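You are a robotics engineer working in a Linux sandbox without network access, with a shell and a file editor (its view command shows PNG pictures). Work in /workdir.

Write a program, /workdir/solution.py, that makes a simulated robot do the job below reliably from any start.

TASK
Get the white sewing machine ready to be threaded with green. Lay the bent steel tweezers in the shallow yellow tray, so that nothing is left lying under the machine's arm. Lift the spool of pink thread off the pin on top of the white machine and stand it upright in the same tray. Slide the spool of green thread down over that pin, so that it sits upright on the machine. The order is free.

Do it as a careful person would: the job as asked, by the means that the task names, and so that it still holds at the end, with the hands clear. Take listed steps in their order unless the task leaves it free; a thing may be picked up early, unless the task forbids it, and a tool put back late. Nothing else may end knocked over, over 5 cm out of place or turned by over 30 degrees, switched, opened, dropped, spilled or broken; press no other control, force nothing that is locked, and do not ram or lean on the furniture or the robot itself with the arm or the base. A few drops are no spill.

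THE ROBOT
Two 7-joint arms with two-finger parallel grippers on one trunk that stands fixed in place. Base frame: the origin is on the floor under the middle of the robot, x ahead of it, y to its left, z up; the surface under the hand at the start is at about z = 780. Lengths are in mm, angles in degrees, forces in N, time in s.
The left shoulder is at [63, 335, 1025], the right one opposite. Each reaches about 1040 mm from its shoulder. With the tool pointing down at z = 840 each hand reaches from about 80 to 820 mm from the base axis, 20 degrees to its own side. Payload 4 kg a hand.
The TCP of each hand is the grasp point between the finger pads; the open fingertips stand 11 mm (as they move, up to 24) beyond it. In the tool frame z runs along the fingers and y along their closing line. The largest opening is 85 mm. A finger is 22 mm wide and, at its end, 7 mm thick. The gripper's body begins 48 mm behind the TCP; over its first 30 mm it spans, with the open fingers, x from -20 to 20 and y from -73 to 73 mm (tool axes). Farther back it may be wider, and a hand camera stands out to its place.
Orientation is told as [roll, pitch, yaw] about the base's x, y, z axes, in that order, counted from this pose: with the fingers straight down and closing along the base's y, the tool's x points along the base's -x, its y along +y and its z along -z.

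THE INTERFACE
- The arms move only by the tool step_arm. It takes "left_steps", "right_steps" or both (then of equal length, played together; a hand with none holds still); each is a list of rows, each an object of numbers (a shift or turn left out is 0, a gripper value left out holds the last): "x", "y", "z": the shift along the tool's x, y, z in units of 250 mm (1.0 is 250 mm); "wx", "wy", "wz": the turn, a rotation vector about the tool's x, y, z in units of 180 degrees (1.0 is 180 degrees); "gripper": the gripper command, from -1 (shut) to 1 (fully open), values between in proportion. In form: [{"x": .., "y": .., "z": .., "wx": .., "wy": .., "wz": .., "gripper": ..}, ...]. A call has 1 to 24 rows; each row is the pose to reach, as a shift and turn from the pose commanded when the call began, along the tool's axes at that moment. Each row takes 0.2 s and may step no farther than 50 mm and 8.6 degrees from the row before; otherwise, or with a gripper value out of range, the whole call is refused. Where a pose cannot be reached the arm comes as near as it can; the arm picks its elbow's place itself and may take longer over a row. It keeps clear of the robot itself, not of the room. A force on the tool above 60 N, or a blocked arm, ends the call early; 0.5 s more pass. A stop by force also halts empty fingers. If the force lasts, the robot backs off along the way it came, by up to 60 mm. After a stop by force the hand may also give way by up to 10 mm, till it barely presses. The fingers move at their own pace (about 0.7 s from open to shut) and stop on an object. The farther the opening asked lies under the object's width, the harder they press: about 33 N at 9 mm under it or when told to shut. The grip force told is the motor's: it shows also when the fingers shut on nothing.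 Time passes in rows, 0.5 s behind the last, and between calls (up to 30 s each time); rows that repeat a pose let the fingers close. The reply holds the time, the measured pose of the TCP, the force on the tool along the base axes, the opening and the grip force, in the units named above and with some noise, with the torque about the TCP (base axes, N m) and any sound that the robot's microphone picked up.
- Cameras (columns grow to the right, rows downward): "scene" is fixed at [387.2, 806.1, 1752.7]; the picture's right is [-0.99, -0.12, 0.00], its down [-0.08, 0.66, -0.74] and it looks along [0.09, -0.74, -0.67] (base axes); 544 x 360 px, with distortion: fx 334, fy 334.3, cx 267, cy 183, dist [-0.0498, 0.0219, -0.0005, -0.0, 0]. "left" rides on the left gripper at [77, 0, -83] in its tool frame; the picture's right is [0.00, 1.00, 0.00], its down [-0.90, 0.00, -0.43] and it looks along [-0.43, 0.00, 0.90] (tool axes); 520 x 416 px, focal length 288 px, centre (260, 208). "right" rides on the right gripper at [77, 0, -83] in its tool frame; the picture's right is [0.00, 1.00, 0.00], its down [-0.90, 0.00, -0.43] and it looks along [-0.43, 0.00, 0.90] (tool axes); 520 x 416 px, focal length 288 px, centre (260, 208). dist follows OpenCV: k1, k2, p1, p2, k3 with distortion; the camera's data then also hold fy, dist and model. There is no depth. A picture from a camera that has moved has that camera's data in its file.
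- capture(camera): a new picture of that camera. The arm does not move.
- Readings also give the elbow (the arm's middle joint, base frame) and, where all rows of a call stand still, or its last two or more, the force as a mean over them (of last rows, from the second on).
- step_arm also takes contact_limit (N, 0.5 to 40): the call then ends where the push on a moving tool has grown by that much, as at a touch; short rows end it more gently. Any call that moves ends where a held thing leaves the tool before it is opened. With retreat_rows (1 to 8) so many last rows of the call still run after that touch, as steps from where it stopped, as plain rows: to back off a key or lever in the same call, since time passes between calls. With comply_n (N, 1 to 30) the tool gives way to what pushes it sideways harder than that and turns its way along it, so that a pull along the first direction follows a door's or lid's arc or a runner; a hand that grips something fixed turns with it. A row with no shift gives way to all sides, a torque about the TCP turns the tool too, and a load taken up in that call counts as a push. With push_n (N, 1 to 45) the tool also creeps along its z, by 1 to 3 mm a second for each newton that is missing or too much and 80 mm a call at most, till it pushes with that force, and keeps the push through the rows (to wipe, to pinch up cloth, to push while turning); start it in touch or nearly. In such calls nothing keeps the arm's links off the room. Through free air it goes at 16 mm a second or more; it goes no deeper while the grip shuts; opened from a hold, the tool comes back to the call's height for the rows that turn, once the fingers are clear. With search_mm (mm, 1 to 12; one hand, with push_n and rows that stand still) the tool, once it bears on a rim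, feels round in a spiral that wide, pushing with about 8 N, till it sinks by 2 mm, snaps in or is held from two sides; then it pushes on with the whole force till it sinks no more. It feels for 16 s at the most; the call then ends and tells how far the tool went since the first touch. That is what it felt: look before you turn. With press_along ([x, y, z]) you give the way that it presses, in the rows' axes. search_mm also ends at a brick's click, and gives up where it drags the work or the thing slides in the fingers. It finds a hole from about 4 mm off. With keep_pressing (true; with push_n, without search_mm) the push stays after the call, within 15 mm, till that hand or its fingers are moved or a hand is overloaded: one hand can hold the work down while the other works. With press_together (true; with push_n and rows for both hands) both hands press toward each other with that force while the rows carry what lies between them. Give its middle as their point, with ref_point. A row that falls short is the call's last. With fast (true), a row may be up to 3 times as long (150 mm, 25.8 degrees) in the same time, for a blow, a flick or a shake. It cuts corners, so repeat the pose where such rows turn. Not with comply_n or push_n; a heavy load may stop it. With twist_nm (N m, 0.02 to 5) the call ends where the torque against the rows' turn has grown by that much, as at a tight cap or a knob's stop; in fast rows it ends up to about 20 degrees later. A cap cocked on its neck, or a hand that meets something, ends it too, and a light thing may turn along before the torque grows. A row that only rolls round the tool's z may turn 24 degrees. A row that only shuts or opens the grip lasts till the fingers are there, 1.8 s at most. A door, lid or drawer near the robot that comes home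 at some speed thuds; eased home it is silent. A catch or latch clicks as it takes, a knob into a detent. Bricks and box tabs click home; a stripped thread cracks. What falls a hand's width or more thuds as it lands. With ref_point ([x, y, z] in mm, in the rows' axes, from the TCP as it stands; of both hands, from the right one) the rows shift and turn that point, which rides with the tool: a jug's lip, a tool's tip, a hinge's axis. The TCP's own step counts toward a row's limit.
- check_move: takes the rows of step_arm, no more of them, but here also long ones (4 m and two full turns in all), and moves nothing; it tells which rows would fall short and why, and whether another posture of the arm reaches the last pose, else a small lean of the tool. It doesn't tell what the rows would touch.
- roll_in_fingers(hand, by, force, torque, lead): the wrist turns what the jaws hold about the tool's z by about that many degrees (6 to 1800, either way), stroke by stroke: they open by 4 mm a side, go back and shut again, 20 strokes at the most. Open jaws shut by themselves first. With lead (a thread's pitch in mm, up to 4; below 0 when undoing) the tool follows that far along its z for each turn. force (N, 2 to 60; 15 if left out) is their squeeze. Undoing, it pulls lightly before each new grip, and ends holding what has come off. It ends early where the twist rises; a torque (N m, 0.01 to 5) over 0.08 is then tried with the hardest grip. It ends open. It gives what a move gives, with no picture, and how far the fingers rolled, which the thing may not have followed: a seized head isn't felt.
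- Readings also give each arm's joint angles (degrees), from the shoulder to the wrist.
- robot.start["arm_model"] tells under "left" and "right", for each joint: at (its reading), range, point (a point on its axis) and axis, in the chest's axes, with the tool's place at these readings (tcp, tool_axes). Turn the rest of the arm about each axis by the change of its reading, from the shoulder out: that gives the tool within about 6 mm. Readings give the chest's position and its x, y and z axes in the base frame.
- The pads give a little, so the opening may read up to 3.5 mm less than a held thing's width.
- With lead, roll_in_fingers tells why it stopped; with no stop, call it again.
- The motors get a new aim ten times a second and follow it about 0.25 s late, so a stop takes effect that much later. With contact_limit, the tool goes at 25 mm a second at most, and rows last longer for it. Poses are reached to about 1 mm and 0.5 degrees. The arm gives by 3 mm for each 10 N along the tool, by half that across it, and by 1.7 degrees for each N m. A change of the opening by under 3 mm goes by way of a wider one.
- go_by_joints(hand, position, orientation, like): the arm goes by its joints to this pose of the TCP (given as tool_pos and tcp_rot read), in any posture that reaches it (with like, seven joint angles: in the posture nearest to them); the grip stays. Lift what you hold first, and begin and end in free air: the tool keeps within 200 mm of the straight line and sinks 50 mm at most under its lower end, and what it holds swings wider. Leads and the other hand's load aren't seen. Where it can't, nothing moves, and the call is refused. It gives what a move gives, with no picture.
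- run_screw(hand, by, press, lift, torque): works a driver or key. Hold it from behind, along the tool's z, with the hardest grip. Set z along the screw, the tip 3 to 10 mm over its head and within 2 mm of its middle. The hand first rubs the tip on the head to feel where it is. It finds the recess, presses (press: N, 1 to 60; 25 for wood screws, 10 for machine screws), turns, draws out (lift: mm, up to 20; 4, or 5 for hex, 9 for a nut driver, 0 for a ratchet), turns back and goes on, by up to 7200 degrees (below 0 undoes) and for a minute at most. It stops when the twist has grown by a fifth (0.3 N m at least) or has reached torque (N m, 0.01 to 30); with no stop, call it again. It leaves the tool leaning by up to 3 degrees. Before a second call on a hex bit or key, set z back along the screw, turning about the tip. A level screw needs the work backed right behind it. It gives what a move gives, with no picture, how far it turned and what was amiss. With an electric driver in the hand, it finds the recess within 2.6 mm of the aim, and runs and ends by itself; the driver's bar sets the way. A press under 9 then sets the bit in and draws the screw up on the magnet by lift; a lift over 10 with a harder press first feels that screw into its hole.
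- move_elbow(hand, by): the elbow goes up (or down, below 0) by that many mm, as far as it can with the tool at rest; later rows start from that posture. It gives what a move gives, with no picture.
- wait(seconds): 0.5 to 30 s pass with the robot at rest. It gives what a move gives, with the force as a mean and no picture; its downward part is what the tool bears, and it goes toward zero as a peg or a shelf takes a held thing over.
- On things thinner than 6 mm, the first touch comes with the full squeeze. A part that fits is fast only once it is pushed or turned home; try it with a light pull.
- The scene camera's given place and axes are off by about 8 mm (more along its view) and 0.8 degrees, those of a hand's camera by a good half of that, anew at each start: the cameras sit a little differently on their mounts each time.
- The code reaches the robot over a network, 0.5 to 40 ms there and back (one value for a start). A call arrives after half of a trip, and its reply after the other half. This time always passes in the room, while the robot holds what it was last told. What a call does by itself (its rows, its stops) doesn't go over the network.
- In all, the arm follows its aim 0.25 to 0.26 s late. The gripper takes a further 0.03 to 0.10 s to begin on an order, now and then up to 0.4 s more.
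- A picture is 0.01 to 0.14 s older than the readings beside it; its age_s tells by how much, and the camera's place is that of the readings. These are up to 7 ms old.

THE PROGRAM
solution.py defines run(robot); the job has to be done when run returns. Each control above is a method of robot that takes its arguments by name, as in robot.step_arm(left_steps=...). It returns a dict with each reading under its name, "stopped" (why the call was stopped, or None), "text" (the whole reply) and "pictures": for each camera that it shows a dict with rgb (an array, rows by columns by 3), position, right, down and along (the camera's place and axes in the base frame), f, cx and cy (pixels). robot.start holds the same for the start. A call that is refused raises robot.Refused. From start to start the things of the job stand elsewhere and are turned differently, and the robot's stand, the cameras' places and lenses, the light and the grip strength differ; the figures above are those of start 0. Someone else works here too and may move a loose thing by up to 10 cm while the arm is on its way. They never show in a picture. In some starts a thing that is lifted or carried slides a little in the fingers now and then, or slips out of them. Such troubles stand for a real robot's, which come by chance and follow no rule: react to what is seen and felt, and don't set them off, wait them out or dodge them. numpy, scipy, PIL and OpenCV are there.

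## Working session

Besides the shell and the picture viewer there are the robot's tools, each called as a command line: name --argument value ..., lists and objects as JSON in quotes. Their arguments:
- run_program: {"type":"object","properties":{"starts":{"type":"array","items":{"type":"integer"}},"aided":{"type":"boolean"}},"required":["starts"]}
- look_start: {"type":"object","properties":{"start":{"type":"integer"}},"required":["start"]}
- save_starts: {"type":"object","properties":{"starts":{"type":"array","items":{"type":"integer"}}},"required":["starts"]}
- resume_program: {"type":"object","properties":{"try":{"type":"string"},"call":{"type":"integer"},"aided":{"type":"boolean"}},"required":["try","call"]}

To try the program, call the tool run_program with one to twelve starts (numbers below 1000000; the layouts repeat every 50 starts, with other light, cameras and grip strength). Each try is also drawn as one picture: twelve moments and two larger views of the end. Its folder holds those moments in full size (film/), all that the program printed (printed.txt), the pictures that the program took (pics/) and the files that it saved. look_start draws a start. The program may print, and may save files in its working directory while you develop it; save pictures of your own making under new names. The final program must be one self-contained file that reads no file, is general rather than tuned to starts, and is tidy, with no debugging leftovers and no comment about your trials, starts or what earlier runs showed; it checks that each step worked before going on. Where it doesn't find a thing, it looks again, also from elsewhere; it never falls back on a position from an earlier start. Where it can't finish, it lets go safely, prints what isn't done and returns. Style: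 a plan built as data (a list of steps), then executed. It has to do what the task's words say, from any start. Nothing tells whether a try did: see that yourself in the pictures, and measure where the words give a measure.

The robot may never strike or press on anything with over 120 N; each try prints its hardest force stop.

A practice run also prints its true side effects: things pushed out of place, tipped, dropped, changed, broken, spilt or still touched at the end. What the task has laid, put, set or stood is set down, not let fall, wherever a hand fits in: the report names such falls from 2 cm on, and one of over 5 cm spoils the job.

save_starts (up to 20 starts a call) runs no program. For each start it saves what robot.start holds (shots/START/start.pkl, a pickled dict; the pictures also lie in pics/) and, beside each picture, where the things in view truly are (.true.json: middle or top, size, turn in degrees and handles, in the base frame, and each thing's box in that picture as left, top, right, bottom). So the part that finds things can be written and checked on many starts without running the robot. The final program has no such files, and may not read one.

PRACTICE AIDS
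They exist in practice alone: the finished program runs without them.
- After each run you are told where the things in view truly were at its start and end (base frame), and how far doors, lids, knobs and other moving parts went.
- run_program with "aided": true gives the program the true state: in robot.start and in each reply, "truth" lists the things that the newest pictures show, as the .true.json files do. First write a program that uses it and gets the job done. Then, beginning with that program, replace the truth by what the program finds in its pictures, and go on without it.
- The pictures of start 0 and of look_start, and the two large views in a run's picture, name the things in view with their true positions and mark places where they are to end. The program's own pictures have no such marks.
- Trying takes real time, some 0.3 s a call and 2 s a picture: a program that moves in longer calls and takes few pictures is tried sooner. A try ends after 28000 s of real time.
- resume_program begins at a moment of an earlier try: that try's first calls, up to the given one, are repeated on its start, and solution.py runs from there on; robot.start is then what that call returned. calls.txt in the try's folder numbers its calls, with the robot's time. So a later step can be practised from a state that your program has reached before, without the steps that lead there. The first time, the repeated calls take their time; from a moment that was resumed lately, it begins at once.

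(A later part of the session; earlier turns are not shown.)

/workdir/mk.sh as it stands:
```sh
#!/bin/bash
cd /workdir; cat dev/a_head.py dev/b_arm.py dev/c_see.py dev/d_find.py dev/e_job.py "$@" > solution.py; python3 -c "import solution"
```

```bash
cd /workdir && sed -n 420,620p dev/e_job.py
```

```text
            pos = spot + SPOOL_RADIUS * UP - rot @ self.hold.middle
            pos[2] = max(pos[2], TABLE + 3 - (hand_points(28) @ rot[2]).min())
            poses = [(pos + 110 * UP, rot), (pos + 35 * UP, rot), (pos, rot)]
            if self.room(poses, 54) > 3:
                options.append((cost + 40 * abs(rot @ axis @ heading(self.facing)), poses))
        return options

    def set_spool_down(self, plan, target=None):
        _, (_, hover, (standing, _)) = self.approach(plan, target)
        self.advance(hover)
        self.lower(standing)
        self.release(self.arm.gap + 11)
        self.withdraw(self.above(70))

    def pin_placings(self):
        options = []
        for yaw, lean in itertools.product(range(-40, 50, 10), (0, -1.5, -3)):
            pos, rot = self.spool_pose(self.pin, self.facing + yaw, lean)
            over = pos + UP * (PIN_LENGTH + 9)
            poses = [(over - heading(self.facing + yaw) * 60, rot), (over, rot), (pos, rot)]
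            room = self.room(poses, 46)
            if room > 2:
                options.append((abs(lean) * 8 - min(room, 10), poses))
        return options

    def seated(self):
        self.picture()
        return self.held_ends()[1][2] < PIN_FOOT + SPOOL_HEIGHT + 7

    def slide_onto_pin(self):
        """Lower the held spool over the pin, feeling for it if need be; the fingers open only once it is down."""
        for _ in range(3):
            _, (_, over, (down, _)) = self.approach(self.pin_placings)
            self.advance(over)
            self.arm.trim()
            self.lower(down, force=3)
            downward = (-self.arm.rot[2]).tolist()
            seated = self.seated()
            for rows, feel in ((2, dict(push_n=6, search_mm=6)), (12, dict(push_n=16, comply_n=4))):
                if not seated:
                    self.arm.step([{}] * rows, press_along=downward, **feel)
                    self.arm.pos, self.arm.rot = self.arm.measured()
                    seated = self.seated()
            if seated:
                self.release(46)
                self.withdraw((self.arm.pos - self.arm.rot[:, 2] * 80 + 20 * UP, self.arm.rot))
                return
            self.withdraw((at_height(self.arm.pos, over[0][2]), self.arm.rot))
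            self.leave_pin()
        raise Failure("the spool does not go over the pin")

    # ---- where things can be put

    def tray_lines(self):
        tray = self.things["tray"]
        return [(tray.middle, yaw) for yaw in tray.diagonals()]

    def tray_spots(self):
        """On either side of the tweezers the spots with the most room for a spool."""
        tray = self.things["tray"]
        tweezers = self.things.get("tweezers")
        if not tweezers or tray.inside(tweezers.middle) < 0:
            tweezers = Tweezers(tray.middle, heading(tray.diagonals()[0]))
        spots = tray.middle + np.array([(x, y, 0) for x in range(-44, 45, 4) for y in range(-24, 25, 4)]) @ about_z(tray.yaw).T
        beside = (spots - tweezers.middle) @ np.cross(UP, tweezers.axis)
        rooms = [np.minimum(tray.inside(spots), beside * side - 5) - SPOOL_RADIUS for side in (1, -1)]
        return [(-2 * room[k], spots[k]) for room in rooms for k in np.argsort(-room)[:3] if room[k] > 2]

    def table_spots(self):
        """The spots on the open table that are farthest from everything."""
        spots = np.array([self.from_pin(x, y, TABLE) for x in (-400, -340, -280) for y in range(-60, 241, 60)])
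        room = clearance(self.machine + self.loose(), spots + 10 * UP)
        return [(-0.1 * room[k], spots[k]) for k in np.argsort(-room)[:3]]

    def free_hand(self):
        """Set what the hand still holds down on the open table or, if there is no way there, on what lies below."""
        def lay_tweezers():
            self.lay_tweezers(lambda: [(spot, yaw) for _, spot in self.table_spots() for yaw in range(0, 360, 45)], None)

        def stand_spool():
            self.set_spool_down(lambda: self.spool_placings(self.table_spots()))

        def lay_spool():
            self.set_spool_down(self.spool_layings)

        def lower_here():
            self.lower(at_height(self.arm.pos, TABLE), force=3)
            self.release(self.arm.gap + 14)
            self.withdraw(self.above(60))

        ways = [stand_spool, lay_spool] if self.holds_spool_top_up else [lay_spool if self.held in SPOOLS else lay_tweezers]
        for way in ways + [lower_here]:
            if self.held:
                with contextlib.suppress(Failure):
                    way()

    # ---- the steps of the plan, and their checks

    def park_left(self):
        if not self.left.travel([(0, [(self.LEFT_PARKING, aim(-10, 60))])]):
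            raise Failure("the left arm finds no way")
        links = self.left.kinematics.link_points(self.left.reading("joint angles"))[0, 2::3]
        self.fixtures += placed_boxes([(point - 70, point + 70, 70) for point in [*links, self.LEFT_PARKING]])

    def left_is_parked(self):
        return np.linalg.norm(self.left.pos - self.LEFT_PARKING) < 20

    def find_things(self):
        if "pink spool" not in self.things:
            self.find_machine()
        for name in ("tray", "green spool"):
            if name not in self.things:
                self.locate(name)

    def things_are_found(self):
        return {"pink spool", "tray", "green spool"} <= self.things.keys()

    def lay_tweezers_in_tray(self):
        self.lay_tweezers(self.tray_lines, "tray")

    def tweezers_lie_in_tray(self):
        tweezers = self.locate("tweezers")
        return self.things["tray"].inside(tweezers.points()).min() > -2 and "tweezers" not in self.fallen

    def stand_spool_in_tray(self):
        self.set_spool_down(lambda: self.spool_placings(self.tray_spots()), "tray")

    def pink_stands_in_tray(self):
        spool = self.locate("pink spool")
        return spool.upright and self.things["tray"].inside(spool.middle) > 8 and "pink spool" not in self.fallen

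    def pick_green(self):
        if self.on_pin(self.things["pink spool"]):
            raise Failure("the pink spool is still on the pin")
        self.pick_spool("green spool")

    def green_sits_on_pin(self):
        return self.on_pin(self.locate("green spool")) and "green spool" not in self.fallen

    def clear_hands(self):
        self.arm.travel([(abs(side), [(self.OVERVIEW + [0, side, 0], aim(0, 22))]) for side in (0, 100, -100)])


# ---------------------------------------------------------------- the plan

Step = namedtuple("Step", "goal actions is_done")

PREPARATION = [
    Step("stand the left arm aside", [Job.park_left], Job.left_is_parked),
    Step("find the machine, the tray and the spools", [Job.find_things], Job.things_are_found),
]
PLAN = [
    Step("lay the tweezers in the tray", [Job.pick_tweezers, Job.lay_tweezers_in_tray], Job.tweezers_lie_in_tray),
    Step("stand the pink spool in the tray", [lambda job: job.pick_spool("pink spool"), Job.stand_spool_in_tray],
         Job.pink_stands_in_tray),
    Step("slide the green spool over the pin", [Job.pick_green, Job.slide_onto_pin], Job.green_sits_on_pin),
]
ATTEMPTS, ROUNDS = 5, 3


def carry_out(job, step):
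    """Act till the step's check holds. Whether it holds at last, and whether anything had to be done for it."""
    for attempt in range(ATTEMPTS + 1):
        try:
            if step.is_done(job):
                return True, attempt > 0
        except Failure as failure:
            print(f"Cannot {step.goal}: {failure}.")
            break
        try:
            for action in step.actions if attempt < ATTEMPTS else []:
                action(job)
        except (Failure, job.robot.Refused) as failure:
            print(f"Trying to {step.goal}: {failure}.")
            job.free_hand()
    return False, True


def run(robot):
    job, undone = Job(robot), PLAN
    if all(carry_out(job, step)[0] for step in PREPARATION):
        # A later step may upset an earlier one, so the plan is gone through till nothing is left to do.
        for _ in range(ROUNDS):
            results = [carry_out(job, step) for step in PLAN]
            undone = [step for step, (done, _) in zip(PLAN, results) if not done]
            if not any(acted for _, acted in results):
                break
    job.clear_hands()
    print("Not done: " + "; ".join(step.goal for step in undone) + "." if undone else "The job is done.")
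```

```bash
cd /workdir && cat dev/c_see.py dev/d_find.py
```

```text
# ---------------------------------------------------------------- pictures

Outline = namedtuple("Outline", "pixels normals tinted shown")


class View:
    """A picture of the hand camera. mount corrects the camera's place in the tool frame, and its roll."""
    GLARE = 0.45    # pixels by which what is bright spills over an edge

    def __init__(self, picture, gap, mount):
        self.rgb = picture["rgb"].astype(np.float32)
        self.white = cv2.GaussianBlur(self.rgb.min(axis=2), (0, 0), 0.6)
        red, green, blue = cv2.GaussianBlur(self.rgb, (0, 0), 0.8).transpose(2, 0, 1)
        self.plain = 200 - np.clip(np.maximum(5 * (green - np.maximum(red, blue)) + 30, 1.5 * (red - green) - 10), 0, 200)
        self.focal, self.centre = picture["f"], np.array([picture["cx"], picture["cy"]]) - 0.5
        self.gap = gap
        self.given_axes = np.column_stack([picture["right"], picture["down"], picture["along"]])
        tilt = heading(CAMERA_TILT)
        self.tool_rot = self.given_axes @ np.array([[0, 1, 0], [-tilt[0], 0, -tilt[1]], [-tilt[1], 0, tilt[0]]])
        self.tool_pos = np.array(picture["position"]) - self.tool_rot @ CAMERA_IN_TOOL
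        self.set_mount(mount)
        self.clear = np.ones(self.white.shape, np.float32)

    def set_mount(self, mount):
        self.position = self.from_tool(CAMERA_IN_TOOL + mount[:3])
        self.axes = self.given_axes @ about_z(mount[3])

    def from_tool(self, points):
        return self.tool_pos + np.asarray(points, float) @ self.tool_rot.T

    def project(self, points):
        local = (np.asarray(points, float) - self.position) @ self.axes
        return self.centre + self.focal * local[..., :2] / np.maximum(local[..., 2:], 1)

    def on_plane(self, pixels, z):
        """Where the rays through the pixels meet a level plane; far away for those that miss it."""
        flat = (np.asarray(pixels, float) - self.centre) / self.focal
        rays = np.concatenate([flat, np.ones_like(flat[..., :1])], -1) @ self.axes.T
        length = (z - self.position[2]) / rays[..., 2:]
        return self.position + rays * np.where(length > 0, length, 1e5)

    def sample(self, image, pixels):
        return cv2.remap(image, pixels.astype(np.float32), None, cv2.INTER_LINEAR, borderValue=0)

    def hide(self, points):
        """Leave out the part of the picture that these points enclose."""
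        hull = cv2.convexHull(np.round(self.project(points)).astype(np.int32))
        cv2.fillConvexPoly(self.clear, hull, 0)

    def hide_hand(self):
        half, tip = self.gap / 2, fingertip_reach(self.gap)
        for side in (1, -1):
            pad = block((-11, 11), (half - 0.5, half + 7.5), (tip + 0.5, tip - 38), n=2)
            pad += block((-8, 8), (half, half + 16), (tip - 4, tip - 38), n=2)
            links = block((-14, 14), (half + 6, half + 40), (tip - 38, tip - 50), n=2)
            links += block((-20, 20), (half + 4, half + 20), (tip - 38, tip - 50), n=2) + block((-20, 20), (5, 80), (-72, -80), n=2)
            for part in (pad, links):
                self.hide(self.from_tool(np.array(part) * [1, side, 1]))
        self.hide(self.from_tool(block((-32, 32), (-40, 40), (-66, -80), n=2)))

    def trace(self, points, tangents, darker, tinted=False, shown=True):
        """Points on edges as pixels, each with the edge's normal toward its darker or, if tinted, more coloured side."""
        pixels = self.project(points)
        along = unit(self.project(points + 0.1 * tangents) - pixels + 1e-9)
        normals = along[:, ::-1] * [1, -1]
        toward = np.sum((self.project(points + 0.1 * darker) - pixels) * normals, axis=1, keepdims=True)
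        return Outline(pixels, normals * np.where(toward < 0, -1, 1), tinted, shown)

    def edges(self, outline, reach):
        """How far along each normal the nearest fall in brightness lies, whether there is one, and whether it is in view."""
        offsets = np.arange(-reach - 1, reach + 1.1, 0.5)
        places = outline.pixels[:, None] + offsets[:, None] * outline.normals[:, None]
        profile = np.where(np.reshape(outline.tinted, (-1, 1)), self.sample(self.plain, places), self.sample(self.white, places))
        fall = (profile[:, :-2] - profile[:, 2:]) / (profile.mean(axis=1, keepdims=True) + 40)
        best = 1 + np.argmax((fall * np.exp(-0.5 * (offsets[1:-1] / reach) ** 2))[:, 1:-1], axis=1)
        before, peak, after = (fall[np.arange(len(fall)), best + k] for k in (-1, 0, 1))
        between = np.clip((after - before) / np.maximum(2 * (2 * peak - before - after), 1e-6), -1, 1)
        seen = outline.shown & (self.sample(self.clear, places[:, len(offsets) // 2 + np.array([-2, 2])]).min(axis=1) > 0.99)
        return offsets[best + 1] + between / 2 - self.GLARE, seen & (peak > 0.04), seen


def support(view, outline, values, reach):
    """The share of an outline's visible points that lie on an edge, and how many are visible."""
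    offset, found, seen = view.edges(outline(values), reach)
    return float(np.sum(found * np.exp(-2 * (offset / reach) ** 2)) / max(seen.sum(), 1)), float(seen.mean())


def fit_outline(view, outline, guesses, spread, reach=4, least_seen=0.5):
    """Move the most promising guesses, within spread, till the outline lies on edges; the best (support, values)."""
    def rated(values, reach):
        share, seen = support(view, outline, values, reach)
        return share * min(1, seen / least_seen), values

    def refined(guess):
        free = np.diag(spread)[:, np.array(spread) > 0]
        moved = np.zeros(free.shape[1])
        for span in (reach, reach, 3, 2, 2, 2):
            now = outline(guess + free @ moved)
            offset, found, _ = view.edges(now, span)
            nudged = [outline(guess + free @ moved + step * 0.01) for step in free.T]
            slopes = np.column_stack([np.sum((other.pixels - now.pixels) * now.normals, 1) * 100 for other in nudged])
            weights = found / (1 + (2.5 * offset / span) ** 2)
            moved += np.linalg.solve((slopes.T * weights) @ slopes + np.eye(len(moved)),
                                     (slopes.T * weights) @ offset - moved)
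        return rated(guess + free @ moved, 2)

    ranked = sorted((rated(np.array(guess, float), reach) for guess in guesses), key=lambda item: -item[0])
    return max((refined(guess) for _, guess in ranked[:4]), key=lambda item: item[0], default=(0, None))


def segment(start, end, darker, count):
    """A straight edge as rows of point, tangent and direction to its darker side."""
    start, end = np.array(start, float), np.array(end, float)
    return np.hstack([np.linspace(start, end, count), np.tile(np.r_[unit(end - start), darker], (count, 1))])


def finger_outline(view, mount):
    half, tip = view.gap / 2, fingertip_reach(view.gap)
    edges = np.vstack([segment((-11, half, tip - 7), (-11, half, tip - 35), (1, 1, 0), 14),
                       segment((-5, half - 0.2, tip), (5, half - 0.2, tip), (0, 1, -1), 8),
                       segment((10, half + 1.5, tip - 1.5), (10, half + 5.5, tip - 1.5), (0, 0, -1), 8),
                       segment((11, half + 6.6, tip - 3), (11, half + 6.6, tip - 7), (0, -1, 0), 5),
                       segment((-11, half + 1, tip - 37.3), (-11, half + 5, tip - 37.3), (0, 0, 1), 6)])
    edges = np.vstack([edges, edges * ([1, -1, 1] * 3)])
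    moved = copy.copy(view)
    moved.set_mount(mount)
    return moved.trace(view.from_tool(edges[:, :3]), edges[:, 3:6] @ view.tool_rot.T, edges[:, 6:] @ view.tool_rot.T)


def spool_outline(view, middle, axis):
    """The hole and the rim of the end that faces the camera, and the border of the thread."""
    sight = view.position - middle
    axis = unit(axis) * (1 if sight @ axis >= 0 else -1)
    near = unit(sight - axis * (sight @ axis))
    side = np.cross(axis, near)

    def arc(height, radius, first, last, count, darker):
        angles = np.radians(np.linspace(first, last, count))[:, None]
        out = near * np.cos(angles) + side * np.sin(angles)
        return np.hstack([middle + axis * height + out * radius, np.cross(axis, out), out * darker[0] + axis * darker[1]])

    top, rim, thread = SPOOL_HEIGHT / 2, SPOOL_RADIUS - 0.3, SPOOL_RADIUS - 1
    grazing = heading(np.degrees(np.arccos(min(1, thread / (sight @ near + 1e-6)))))
    end = np.vstack([arc(top, 3.5, 0, 330, 12, (-1, 0)), arc(top, rim, 110, 250, 10, (1, 0)),
                     arc(top - 1.2, rim, -60, 60, 14, (1, -1))])
    body = [arc(2.7 - top, thread, -60, 60, 14, (0, 1))]
    for out in (near * grazing[0] + side * grazing[1] * sign for sign in (1, -1)):
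        body.append(segment(middle + out * thread + axis * (5 - top), middle + out * thread + axis * 4, -out, 7))
    edges = np.vstack([end, *body])
    on_body, points = np.arange(len(edges)) >= len(end), edges[:, :3] - middle
    past_end = points + (sight - points) * ((top - points @ axis) / ((sight - points) @ axis + 1e-6))[:, None]
    shown = ~on_body | (np.linalg.norm(past_end - axis * top, axis=1) > rim + 0.5)
    return view.trace(edges[:, :3], edges[:, 3:6], edges[:, 6:], on_body, shown)


def tray_outline(view, x, y, yaw):
    """The tray's silhouette: the foot of the walls that face the camera, and the rim of the others."""
    middle, edges = np.array([x, y, 0]), []
    for k in range(4):
        out, along = heading(yaw + 90 * k), heading(yaw + 90 * k + 90)
        wall = middle + out * TRAY_OUTER[k % 2]
        wall += UP * TABLE if (view.position - wall) @ out > 0 else UP * TRAY_RIM - out * 0.8
        half = along * (TRAY_OUTER[1 - k % 2] - 4)
        edges.append(segment(wall - half, wall + half, -out, 20))
    edges = np.vstack(edges)
    return view.trace(edges[:, :3], edges[:, 3:6], edges[:, 6:])


# ---------------------------------------------------------------- finding things

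class Thing(namedtuple("Thing", "middle axis")):
    """Where a thing is, and the way its long axis points."""

    @property
    def yaw(self):
        return yaw_of(self.axis)

    def moved(self, shift, rot):
        return type(self)(shift + rot @ self.middle, rot @ self.axis)

    def relative_to(self, shift, rot):
        return self.moved(-rot.T @ shift, rot.T)

    def along(self, *distances):
        return self.middle + np.array(distances)[:, None] * self.axis

    def boxes(self):
        return placed_boxes(self.shape, self.middle, self.yaw)


class Spool(Thing):
    """Its axis points to its top, the end with the label."""

    @property
    def upright(self):
        return self.axis[2] > 0.9

    @property
    def lying(self):
        return abs(self.axis[2]) < 0.7

    @property
    def shape(self):
        half = np.roll([SPOOL_HEIGHT / 2, SPOOL_RADIUS, SPOOL_RADIUS], 0 if self.lying else 2)
        return [(-half, half, 5)]

    def points(self):
        return np.vstack([self.along(-22, 0, 22) + side for side in block((-12, 12), (-14, 14), (-12, 12), n=2)])


class Tweezers(Thing):
    shape = [([-TWEEZERS_LENGTH / 2, -4, -4], [TWEEZERS_LENGTH / 2, 4, 7], 2)]

    def points(self):
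        return self.along(*np.linspace(-TWEEZERS_LENGTH / 2, TWEEZERS_LENGTH / 2, 17))


class Tray(Thing):
    """Its middle is that of its floor."""
    shape = [([61, -45, -20], [65, 45, 16], 0), ([-65, -45, -20], [-61, 45, 16], 0),
             ([-65, 41, -20], [65, 45, 16], 0), ([-65, -45, -20], [65, -41, 16], 0)]

    def inside(self, points):
        """How far inside the walls each point lies."""
        return (TRAY_INNER - np.abs((points - self.middle) @ about_z(self.yaw))[..., :2]).min(axis=-1)

    def diagonals(self):
        return [self.yaw + turn for turn in (33, -33, 147, -147)]


def colour_mask(view, colour, paleness=0.7):
    red, green, blue = cv2.GaussianBlur(view.rgb, (0, 0), 0.8).transpose(2, 0, 1)
    if colour == "pink":
        mask = (red > 1.6 * green + 8) & (blue > 0.75 * green) & (blue < red)
    elif colour == "green":
        mask = (green > 1.04 * red + 1) & (green > 1.15 * blue + 1) & (2 * green > 1.17 * (red + blue)) & (red < 130)
    else:
        mask = (blue < paleness * green) & (red > 0.92 * green) & (red < 1.45 * green) & (green > 30)
    return (mask & (view.clear > 0)).astype(np.uint8)


def blobs(mask, least):
    """The pixels of each patch of a mask."""
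    count, labels, stats, _ = cv2.connectedComponentsWithStats(mask)
    return [np.argwhere(labels == k)[:, ::-1] for k in range(1, count) if stats[k, cv2.CC_STAT_AREA] >= least]


def find_mount(view):
    """How the camera sits on the hand, from the outline of the fingertips."""
    guesses = [(x, y, z, 0) for x in range(-9, 10, 3) for y in range(-10, 11, 2) for z in (-5, 0, 5)]
    share, mount = fit_outline(view, lambda values: finger_outline(view, values), guesses, [5, 5, 5, 0.5])
    return mount if share > 0.5 else None


def find_facing(view, pin):
    """How the machine is turned, from where the bobbin's red spot lies round its pin."""
    yaws, sizes = np.arange(-45, 45, 0.3), np.arange(0.94, 1.06, 0.005)
    points = at_height(pin, BED) + np.array([[about_z(yaw) @ BOBBIN_MARK * size for yaw in yaws] for size in sizes])
    red, green, _ = cv2.GaussianBlur(view.rgb, (0, 0), 0.8).transpose(2, 0, 1)
    redness = view.sample(view.clear * (red - green) / (red + green + 40), view.project(points))
    spots = (cv2.GaussianBlur(redness, (0, 0), 1.5) - cv2.GaussianBlur(redness, (0, 0), 6)).max(axis=0)
    return float(yaws[spots.argmax()]) if spots.max() > 0.04 else None


def thread_share(view, mask, spool):
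    """How much of the thread that faces the camera has the colour."""
    sight = view.position - spool.middle
    axis = spool.axis * np.sign(sight @ spool.axis)
    near = unit(sight - axis * (sight @ axis))
    points = [spool.middle + 13 * (near * np.cos(a) + np.cross(axis, near) * np.sin(a)) + axis * height
              for a in np.linspace(-0.6, 0.6, 7) for height in np.linspace(-12, 4, 7)]
    return float(view.sample(mask.astype(np.float32), view.project(points)[None]).mean())


def top_first(view, spool):
    """The spool with its axis toward the end that has the label, as far as that shows; the other end is plain."""
    axis = spool.axis * np.sign((view.position - spool.middle) @ spool.axis)
    one = unit(np.cross(axis, view.position - spool.middle))
    rays = np.array([one * x + np.cross(axis, one) * y for x, y, _ in map(heading, range(0, 360, 20))])
    pixels = view.project(spool.middle + axis * SPOOL_HEIGHT / 2 + np.arange(8)[:, None, None] * rays)
    end = view.sample(view.white, pixels) * view.sample(view.clear, pixels)
    return spool._replace(axis=-axis if end.min() > 0.78 * np.median(end) else axis)


def find_spools(view, colour, levels, rests):
    """Spools of a colour that stand or lie on one of the levels, best first; rests(point, level) says where they can."""
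    mask, found = colour_mask(view, colour), []
    for pixels, level in itertools.product(blobs(mask, 8), levels):
        places = [view.on_plane(pixels.mean(axis=0), level + height) for height in (14, 0, 7, 21)]
        pixel = np.linalg.norm(places[0] - view.position) / view.focal
        if not rests(places[0], level) or not 50 < len(pixels) * pixel ** 2 < 2600:
            continue
        standing = [np.r_[place[:2], level + SPOOL_HEIGHT / 2, UP] for place in places]
        lying = [np.r_[places[0] + heading(yaw) * shift, heading(yaw)] for yaw in range(0, 180, 15) for shift in (-4, 0, 4)]
        fits = [fit_outline(view, lambda v: spool_outline(view, v[:3], v[3:]), guesses, spread, reach=4 + 2 // pixel)
                for guesses, spread in ((standing, [10, 10, 0.3, 0, 0, 0]), (lying, [10, 10, 0.5, 0.3, 0.3, 0]))]
        share, values = max(fits, key=lambda fit: fit[0])
        spool = Spool(values[:3], unit(values[3:]))
        if share > 0.5 and thread_share(view, mask, spool) > 0.5:
            found.append((share, spool if level == PIN_FOOT else top_first(view, spool)))
    return [spool for _, spool in sorted(found, key=lambda item: -item[0])]


def find_held_spool(view, colour):
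    """The spool between the fingers, in the tool frame. Where no thread shows, it points at the camera."""
    def spool(end, axis):
        return Spool(end - unit(axis) * SPOOL_HEIGHT / 2, unit(axis))

    def outline(end, axis):
        return spool_outline(view, *spool(end, axis).moved(view.tool_pos, view.tool_rot))

    ends = [(x, 0, z) for x in range(-14, 21, 2) for z in range(-14, 23, 4)]
    share, end = fit_outline(view, lambda end: outline(end, CAMERA_IN_TOOL - end), ends, [6, 1, 6], reach=5)
    if share < 0.4:
        return None
    guesses = [np.r_[end, aim(0, dip)[2]] for dip in range(-10, 80, 4)]
    share, values = fit_outline(view, lambda v: outline(v[:3], v[3:]), guesses, [6, 1, 6, 0.2, 0.01, 0.2], reach=6, least_seen=1)
    slanted = spool(values[:3], values[3:])
    if share > 0.62 or thread_share(view, colour_mask(view, colour), slanted.moved(view.tool_pos, view.tool_rot)) > 0.02:
        return slanted
    return spool(end, CAMERA_IN_TOOL - end)


def find_tray(view, last, rests):
    """The tray, also where only a corner of it shows at the place where it was last seen."""
    def outline(values):
        return tray_outline(view, *values)

    def yellow_share(values):
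        floor = at_height(values, TRAY_FLOOR) + np.array(block((-58, 58), (-38, 38), (0, 0), n=7)) @ about_z(values[2]).T
        pixels = view.project(floor)[None]
        return view.sample(yellow, pixels).sum() / max(view.sample(view.clear, pixels).sum(), 1)

    def has_walls(values):
        middle, shade = at_height(values, TRAY_FLOOR), []
        for k in range(4):
            out, along = heading(values[2] + 90 * k), heading(values[2] + 90 * k + 90)
            foot = middle + out * TRAY_INNER[k % 2] + along * np.linspace(-30, 30, 9)[:, None]
            wall, floor = view.project(foot + UP * 9)[None], view.project(foot - out * 15)[None]
            seen = view.sample(view.clear, wall) * view.sample(view.clear, floor) > 0.99
            if unit(view.position - foot[4]) @ out < -0.25 and seen.sum() > 2:
                ratio = view.sample(view.rgb, wall)[..., 1] / (view.sample(view.rgb, floor)[..., 1] + 1)
                shade.append(np.percentile(ratio[seen], 30))
        return min(shade, default=1) < 0.8

    yellow, fits = colour_mask(view, "yellow", 0.82).astype(np.float32), []
    for paleness in (0.6, 0.7, 0.78):
        for pixels in blobs(cv2.morphologyEx(colour_mask(view, "yellow", paleness), cv2.MORPH_CLOSE, np.ones((5, 5))), 150):
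            middle, size, yaw = cv2.minAreaRect(view.on_plane(pixels, TABLE + 9)[:, :2].astype(np.float32))
            if 50 < min(size) < 125 and 90 < max(size) < 170 and rests(at_height(middle, TABLE), TABLE):
                guesses = [(middle[0] + x, middle[1] + y, yaw + turn + 90 * k) for k in (0, 1) for turn in (0, -6, 6)
                           for x in (0, -7, 7) for y in (0, -7, 7)]
                fits.append(fit_outline(view, outline, guesses, [10, 10, 8], least_seen=0.6))
    fits = [fit for fit in fits if yellow_share(fit[1]) > 0.5 and has_walls(fit[1])]
    if last:
        guesses = [(last.middle[0] + x, last.middle[1] + y, last.yaw) for x in (0, -5, 5) for y in (0, -5, 5)]
        fit = fit_outline(view, outline, guesses, [6, 6, 3], reach=5, least_seen=0.25)
        fits += [fit] if yellow_share(fit[1]) > 0.1 else []
    share, values = max(fits, key=lambda fit: fit[0], default=(0, None))
    return Tray(at_height(values, TRAY_FLOOR), heading(values[2])) if share > 0.58 else None


def surface_marks(view, points, possible, boxes):
    """Seen from straight above: how much each point of a level grid stands out from the ground, and which are in view."""
    pixels = view.project(points)
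    flat = view.sample(view.rgb, pixels)
    ground = cv2.medianBlur(flat.astype(np.uint8), 25).astype(np.float32)
    darker = (ground - flat) / (ground.mean(axis=2, keepdims=True) + 30)
    seen = possible & (view.sample(view.clear, pixels) > 0.99) & (ground.max(axis=2) > 45)
    seen[seen] = ~hidden(boxes, view.position, points[seen]) & ~hidden(boxes, view.position, points[seen] - 3.5 * UP)
    if points[0, 0, 2] > BED:
        contrast = darker.max(axis=2).clip(0)
    else:
        tint, ground_tint = (np.ptp(image, axis=2) / (image.max(axis=2) + 30) for image in (flat, ground))
        contrast = np.abs(darker).max(axis=2) * (tint < ground_tint + 0.1)
    seen = cv2.erode(seen.astype(np.float32), np.ones((5, 5)))
    contrast = cv2.morphologyEx(contrast * seen, cv2.MORPH_CLOSE, np.ones((7, 7)))     # glints leave holes
    return contrast ** 2 / (contrast ** 2 + 0.1 ** 2), seen


def fit_ends(view, tweezers, boxes):
    """Slide the tweezers along their line to where the picture shows edges that run with it."""
    steps = np.arange(-TWEEZERS_LENGTH / 2 - 40, TWEEZERS_LENGTH / 2 + 40.1, 0.5)
    points = tweezers.along(*steps) + np.arange(-9, 9.1, 0.5)[:, None, None] * np.cross(UP, tweezers.axis)
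    pixels = view.project(points)
    strip = cv2.GaussianBlur(np.log(view.sample(view.rgb, pixels) + 30), (0, 0), sigmaX=2.5, sigmaY=1)
    across, along = (np.abs(slope).max(axis=2) for slope in np.gradient(strip, axis=(0, 1)))
    edges = (across - 1.5 * along).clip(0).max(axis=0)
    seen = (view.sample(view.clear, pixels) * ~hidden(boxes, view.position, points)).min(axis=0) > 0.99
    typical = np.percentile(edges * seen, 90) * 0.15 + 0.003
    fits = np.correlate((edges / (edges + typical) - 0.5) * seen, np.ones(int(2 * TWEEZERS_LENGTH) + 1), "valid")
    return Tweezers(tweezers.along(np.flatnonzero(fits > fits.max() - 1.5).mean() / 2 - 40)[0], tweezers.axis)


def find_tweezers(view, around, reach, rests, boxes):
    """The strip of the tweezers' size that stands out most from the level surface round a point, and how clearly."""
    steps = np.arange(-reach, reach + 1.0)
    points = around + np.stack(np.meshgrid(steps, steps, [4.0]), -1)[:, :, 0]
    possible = rests(points, around[2])
    layers = np.dstack([*surface_marks(view, points, possible, boxes), possible]).astype(np.float32)
    half, best = int(TWEEZERS_LENGTH / 2), (0, None)
    for yaw in np.arange(0, 180, 1.5):
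        mark, seen, can = cv2.split(cv2.warpAffine(layers, cv2.getRotationMatrix2D((reach, reach), yaw, 1), possible.shape))
        band = cv2.blur(mark, (1, 9))
        ridge = band - np.maximum(np.roll(band, 13, 0), np.roll(band, -13, 0))
        quarter = cv2.blur(np.minimum(ridge, 0.6), (half // 2 + 1, 3))
        before, *parts, after = (np.roll(quarter, shift * half // 4, 1) for shift in (-6, -3, -1, 1, 3, 6))
        score = np.mean(parts, axis=0) + 0.5 * np.minimum(*parts[1:3]) + 0.2 * cv2.blur(ridge, (2 * half + 1, 1))
        score -= 0.5 * np.maximum(before, after).clip(0)
        score *= (cv2.blur(seen, (2 * half + 1, 9)) > 0.6) & (cv2.blur(can, (2 * half + 1, 1)) > 0.9)
        row, column = np.unravel_index(score.argmax(), score.shape)
        if score[row, column] > best[0]:
            best = float(score[row, column]), Tweezers(around + about_z(yaw) @ [column - reach, row - reach, 4], heading(yaw))
    return best
```

```bash
cd /workdir && cat dev/x_log.py tm2.py mock.py tr.sh
```

```text
# ---- dev logging
import pickle,time,os,traceback
np.set_printoptions(precision=1,suppress=True,linewidth=200)
LOG=[]; NOTE=[]
def note(*a):
    NOTE.append(' '.join(str(x) for x in a)); open('trace.txt','a').write(NOTE[-1]+'\n')
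def _wrap(cls,name,show=lambda r:''):
    f=getattr(cls,name)
    def g(self,*a,**k):
        t=time.process_time(); arm=self if isinstance(self,Arm) else self.arm
        args=[x if isinstance(x,(str,int)) else np.round(x) for x in a if isinstance(x,(str,int,float,np.ndarray)) and np.ndim(x)<2][:4]
        try: r=f(self,*a,**k)
        except Failure as e: note('%6.1f'%arm.reply['clock'],name,*args,'FAIL',e); raise
        note('%6.1f'%arm.reply['clock'],name,*args,'->',show(r),'cpu %.1f'%(time.process_time()-t)); return r
    setattr(cls,name,g)
def _pose(p): return '%s yaw %d dip %d'%(np.round(p[0]),yaw_of(np.cross(UP,p[1][:,1])),np.degrees(np.arctan2(-p[1][2,2],p[1][2,0])))
_wrap(Arm,'travel',lambda r:r and 'cost %.0f '%r[0]+_pose(r[1][0]))
_wrap(Job,'approach',lambda r:_pose(r[1][-1])); _wrap(Job,'lower',lambda r:'%.1f'%r); _wrap(Job,'seated',str); _wrap(Job,'release')
_wrap(Survey,'locate',lambda r:'%s %s'%r)
_step=Arm.step
def step(self,rows,**k):
    r=_step(self,rows,**k)
    if not r or 'push_n' in k: note('   stop',str(self.reply['stopped'])[:90],self.reading('tool_pos'),self.reading('ft_force'),'gap',self.gap)
    return r
Arm.step=step
_shut=Job.shut_on
def shut_on(self,*a): _shut(self,*a); note('   shut',a[0],'gap',self.arm.gap,self.hold.middle,np.round(self.hold.axis*100))
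Job.shut_on=shut_on
class Tap:
    def __init__(s,robot): s.r=robot; s.last=None; s.n=0
    def __getattr__(s,k):
        v=getattr(s.r,k)
        if k in('step_arm','go_by_joints','wait','capture'):
            def g(**a):
                s.n+=1; r=v(**a)
                if k=='capture': s.last=r
                if k=='go_by_joints' and r['stopped']: note('   STOP joints',r['stopped'])
                return r
            return g
        return v
TRUE={'tray':'empty parts tray','tweezers':'bent tweezers','pink spool':'thread spool','green spool':'thread spool'}
def _err(job,name,th):
    T=[o for o in job.robot.last.get('truth',[]) if o['name']==TRUE[name]]
    if not T: return '%s%s/%d'%(name[:2],np.round(th.middle),th.yaw)+('' if name not in SPOOLS or th.upright else 'LY' if th.lying else 'INV')
    o=min(T,key=lambda o:np.linalg.norm(th.middle-(o.get('centre') or o['top']))); d=th.middle-(o.get('centre') or o['top'])
    a='%d/%d'%(np.degrees(np.arccos(np.clip(th.axis[2],-1,1))),o['tilt'])+(' y%d'%th.yaw if th.lying else '') if name in SPOOLS else '%d'%wrapped(th.yaw-o['yaw'],180)
    return '%s err%s %s'%(name[:2],np.round(d),a)
_picture=Survey.picture
def picture(self):
    v=_picture(self); r=self.robot.last
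    LOG.append(dict(tag='%d'%len(LOG),pic=r['pictures']['right'],truth=r.get('truth',[]),pose=self.arm.measured(),gap=self.arm.gap,mount=np.median(self.mounts or [np.zeros(4)],axis=0),pin=self.pin,facing=self.facing,held=self.held,things={k:tuple(t) for k,t in self.things.items()}))
    note('   pic',len(LOG)-1,'call',self.robot.n,'gap %.1f'%v.gap,'hold %s %s'%(self.hold.middle,_err(self,self.held,self.hold.moved(*self.arm.measured()))) if self.held else '')
    return v
Survey.picture=picture
CL=[0]; _ft=find_tweezers
def find_tweezers(*a):
    r=_ft(*a); CL[0]=r[0]; return r
_look=Survey.look
def look(self,near=None):
    t=time.process_time(); s=_look(self,near); LOG[-1]['near']=near
    note('   saw',' | '.join(_err(self,n,self.things[n]) for n in sorted(s)),'' if near is None else 'clarity %.2f'%CL[0],'cpu %.1f'%(time.process_time()-t)); return s
Survey.look=look
_run=run
def run(robot):
    try: _run(Tap(robot))
    except Exception: traceback.print_exc(); note(traceback.format_exc())
    pickle.dump(LOG,open('log.pkl','wb'))
"""planner test: dropped things at random places. tm2.py name seed count"""
from tm import *
import tm,io,contextlib
name={'g':'green spool','p':'pink spool','t':'tweezers'}[sys.argv[1]]; rng=np.random.default_rng(int(sys.argv[2]))
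for k in range(int(sys.argv[3])):
    n=int(rng.choice([3,9,13,26,10,17,22])); m=Mock(n,Kinematics); j=Job(m)
    with contextlib.redirect_stdout(io.StringIO()): j.park_left(); j.find_machine()
    T=j.things; tray=T['tray']; kind=rng.choice(['bedfront','table','bytray','intray','bed'])
    if name!='tweezers': T['tweezers']=Tweezers(tray.middle+4*UP,heading(57))
    if name=='green spool': T['pink spool']=Spool(tray.middle+[-14,36,21.5],UP)
    for _ in range(1000):
        yaw=rng.uniform(0,360)
        if kind=='bedfront': yaw=rng.choice([90,270])+rng.normal()*20; p=j.from_pin(rng.uniform(-165,-130),rng.uniform(-60,270),TABLE)
        if kind=='table': p=j.from_pin(rng.uniform(-480,-140),rng.uniform(-150,450),TABLE)
        if kind=='bytray': p=at_height(tray.middle,TABLE)+rng.uniform(-90,90,3)*[1,1,0]
        if kind=='intray': p=tray.middle+rng.uniform(-1,1,3)*[30,45,0]
        if kind=='bed': p=j.from_pin(rng.uniform(-100,-10),rng.uniform(70,250),BED)
        t=Tweezers(p+4*UP,heading(yaw)) if name=='tweezers' else Spool(p+14*UP,heading(yaw))
        pts=t.points() if name=='tweezers' else np.vstack([t.along(-21,0,21)+np.cross(UP,t.axis)*s for s in(-13,0,13)])
        if clearance(j.machine+j.loose(name,'tweezers'),pts).min()>0 and (tray.inside(p)>0)==(kind=='intray'): break
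    else: continue
    T[name]=t; j.fallen.add(name); b=io.StringIO(); t0=time.time()
    with contextlib.redirect_stdout(b): ok=carry_out(j,PLAN['tpg'.index(sys.argv[1])])[0]
    o=b.getvalue(); import re
    print('OK  ' if ok else 'FAIL',n,kind,np.round((p-j.pin)[:2]),int(yaw),'%ds'%(time.time()-t0),re.sub(r'Trying to [^:]*:|the |green spool|pink spool|there is |\n','',o)[:150],m.bad[:1] or '',flush=True)
"""kinematics-only stand-in for the robot, for planner tests"""
import pickle,json,numpy as np,warnings
from scipy.spatial.transform import Rotation as Rot
R0=np.diag([-1.,1,-1])
class Mock:
    class Refused(Exception): pass
    def __init__(s,n,Kin):
        s.start=pickle.load(open(f'shots/{n}/start.pkl','rb'))
        s.start['truth']=json.load(open(f'shots/{n}/pics/000_scene.true.json'))['things']
        s.K={a:Kin(s.start,a) for a in('left','right')}; s.q={a:s.K[a].at.copy() for a in s.K}
        s.gap={a:85. for a in s.K}; s.f={a:0. for a in s.K}; s.t=0; s.bad=[]; s.trav=0
    def rep(s):
        r=dict(stopped=None,clock=s.t,text='')
        for a in s.K:
            p,R,_,_=s.K[a].forward(s.q[a])
            with warnings.catch_warnings():
                warnings.simplefilter('ignore'); e=Rot.from_matrix(R[0]@R0).as_euler('xyz',degrees=True)
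            r.update({a+'_tool_pos':p[0].tolist(),a+'_tcp_rot':e.tolist(),a+'_joint angles':s.q[a].tolist(),a+'_finger_gap':s.gap[a],a+'_gripper_force':s.f[a],a+'_ft_force':[0,0,0]})
        return r
    def wait(s,seconds): return s.rep()
    def capture(s,camera): return dict(truth=s.start['truth'],pictures={camera:None})
    def go_by_joints(s,hand,position,orientation,like):
        R=Rot.from_euler('xyz',orientation,degrees=True).as_matrix()@R0
        q,ok=s.K[hand].solve(np.array(position),R,np.array([like]),10); s.t+=1+np.abs(q[0]-s.q[hand]).max()/20; s.q[hand]=q[0]; return s.rep()
    def step_arm(s,left_steps=None,right_steps=None,**k):
        a='left' if left_steps else 'right'; p,R,_,_=s.K[a].forward(s.q[a]); p=p[0];R=R[0]
        for r in left_steps or right_steps:
            if 'gripper' in r: s.gap[a]=(r['gripper']+1)*42.5; s.f[a]=40.*(r['gripper']==-1)
            P=p+R@[r.get(c,0)*250 for c in 'xyz']; Q=R@Rot.from_rotvec([r.get(c,0)*np.pi for c in('wx','wy','wz')]).as_matrix()
            q,ok=s.K[a].solve(P,Q,s.q[a][None],8); s.q[a]=q[0]; s.t+=.2
            if not ok[0]: s.bad.append(np.round(P))
        s.t+=.5
        return s.rep()
#!/bin/bash
# compact trace: tr.sh run [from [to]] (robot seconds)
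python3 - "$@" <<'P'
import sys,re
run=sys.argv[1]; a=float(sys.argv[2]) if len(sys.argv)>2 else 0; b=float(sys.argv[3]) if len(sys.argv)>3 else 1e9
t=0; out=[]
for l in open('/workdir/runs/%s/trace.txt'%run):
    l=l.rstrip()
    m=re.match(r' *(\d+\.\d) (\w+)',l)
    if m: t=float(m[1])
    if not a<=t<=b: continue
    l=re.sub(r'cpu [\d.]+|stopped in row|\(right hand\): the force on the tool changed by as much as was asked; the|\(right hand\):|; the commanded pose.*?(?=\[|$)|cost -?\d+|call \d+|gap 8\d\.\d|->','',l)
    l=re.sub(r'(\d)\.(?=[ \]])',r'\1',l); l=re.sub(r'-0(?=[ \]])','0',l); l=re.sub(r' +',' ',l).replace('[ ','[').replace(' ]',']').strip()
    if m and m[2]=='locate' and 'FAIL' not in l: continue
    if m and m[2] in('travel','approach'): out.append('\n' if m[2]=='travel' else ' ')
    out.append(l+'; ')
print(''.join(out))
P
```

```bash
cd /workdir && ./mk.sh dev/x_log.py && cat tm.py && cat sh.py && ls runs | tail -12
```

```text
"""planner test on the kinematics-only mock; things are taken from the truth"""
import sys,time,os,numpy as np
os.environ['OMP_NUM_THREADS']='1'
from mock import Mock
src=''.join(open('dev/'+f).read() for f in('a_head.py','b_arm.py','c_see.py','d_find.py','e_job.py')); exec(src)
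np.set_printoptions(precision=1,suppress=True,linewidth=200)
V=os.environ.get('V')
def picture(s): return None
def look(s,near=None): return {'tray','pink spool','green spool','tweezers'}
def find_machine(s):
    T=s.robot.start['truth']; pin=np.array([o['top'] for o in T if 'pin' in o['name']][0]); s.arm.travel([(0,[(s.OVERVIEW,aim(0,22))])]); s.set_machine(pin)
    assert s.face(s.from_pin(-95,85,1050),12,43,270)
    g=[o['centre'] for o in T if o['name']=='thread spool' and o['centre'][2]<900][0]
    s.things={'pink spool':Spool(pin+UP*21.5,UP),'green spool':Spool(np.array(g),UP),'tray':Tray(s.from_pin(-332,385,782),heading(90)),'tweezers':Tweezers(s.from_pin(-34,130,863),heading(62))}
    MOD(s)
def MOD(s): pass
def lower(s,pos,rot=None,force=2): s.arm.line(pos,rot); return 0
_shut=Job.shut_on
def shut_on(s,name,t,*w): s.take(name,t.relative_to(*s.arm.measured())); s.robot.gap['right']=1.5 if name=='tweezers' else 27.+15*abs(s.hold.axis[1]); s.arm.rest()
_app=Job.approach
def approach(s,plan,target=None):
    t=time.time(); r=_app(s,plan,target); R=r[1][-1][1]
    print(' %s y%d d%d c%d'%((target or '-')[:4],yaw_of(np.cross(UP,R[:,1])),np.degrees(np.arctan2(-R[2,2],R[2,0])),r[0])+(' %.0fs'%(time.time()-t) if V else ''),end=';'); return r
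_rel=Job.release
def release(s,gap):
    n=s.held; _rel(s,gap); t=s.things[n]
    s.things[n]=t._replace(middle=at_height(t.middle,786),axis=heading(t.yaw)) if n=='tweezers' else t._replace(axis=UP) if not t.lying else Spool(at_height(t.middle,794),heading(t.yaw))
Job.release=release
Survey.picture=picture; Survey.look=look; Survey.find_machine=find_machine; Job.lower=lower; Job.shut_on=shut_on; Job.approach=approach
if __name__=='__main__':
  for n in map(int,sys.argv[1:]):
    m=Mock(n,Kinematics); t=time.time(); print(n,end=''); run(m); print('   sim',round(m.t),'cpu',round(time.time()-t,1),m.bad[:2])
"""sh.py run cols scale [run/]idx[:x,y,w,h|:tw|gr|pi|tr[:size]] ... -> pics/z.png"""
import sys,functools; from vd import *
run,cols,sc=sys.argv[1],int(sys.argv[2]),float(sys.argv[3]); ims=[]
load=functools.lru_cache(lambda r:pickle.load(open('runs/%s/log.pkl'%r,'rb')))
for a in sys.argv[4:]:
    r=run
    if '/' in a: r,a=a.split('/')
    L=load(r); i,*b=a.split(':'); e=L[int(i)]; im=e['pic']['rgb']
    if b:
        if ',' in b[0]: x,y,w,h=map(int,b[0].split(','))
        else:
            n={'tw':'bent tweezers','gr':'thread spool','pi':'thread spool','tr':'empty parts tray'}[b[0]]; w=h=int(b[1]) if len(b)>1 else 60
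            v=View(e['pic'],e['gap'],e['mount']); P=[np.array(o.get('centre') or o['top']) for o in e['truth'] if o['name']==n]
            p=v.project(min(P,key=lambda p:np.linalg.norm(v.project(p)-[260,220]))); x,y=int(p[0]-w/2),int(p[1]-h/2)
        im=cv2.copyMakeBorder(im,300,300,300,300,0)[y+300:y+300+h,x+300:x+300+w]
    im=cv2.resize(im,None,fx=sc,fy=sc,interpolation=cv2.INTER_CUBIC); cv2.putText(im,i,(3,14),0,.5,(255,0,0),1); ims.append(im)
grid(ims,cols)
019_start8
019_start9
020_start3
021_start3
022_start13
022_start4
022_start8
022_start9
023_start13
023_start26
023_start8
023_start9
```

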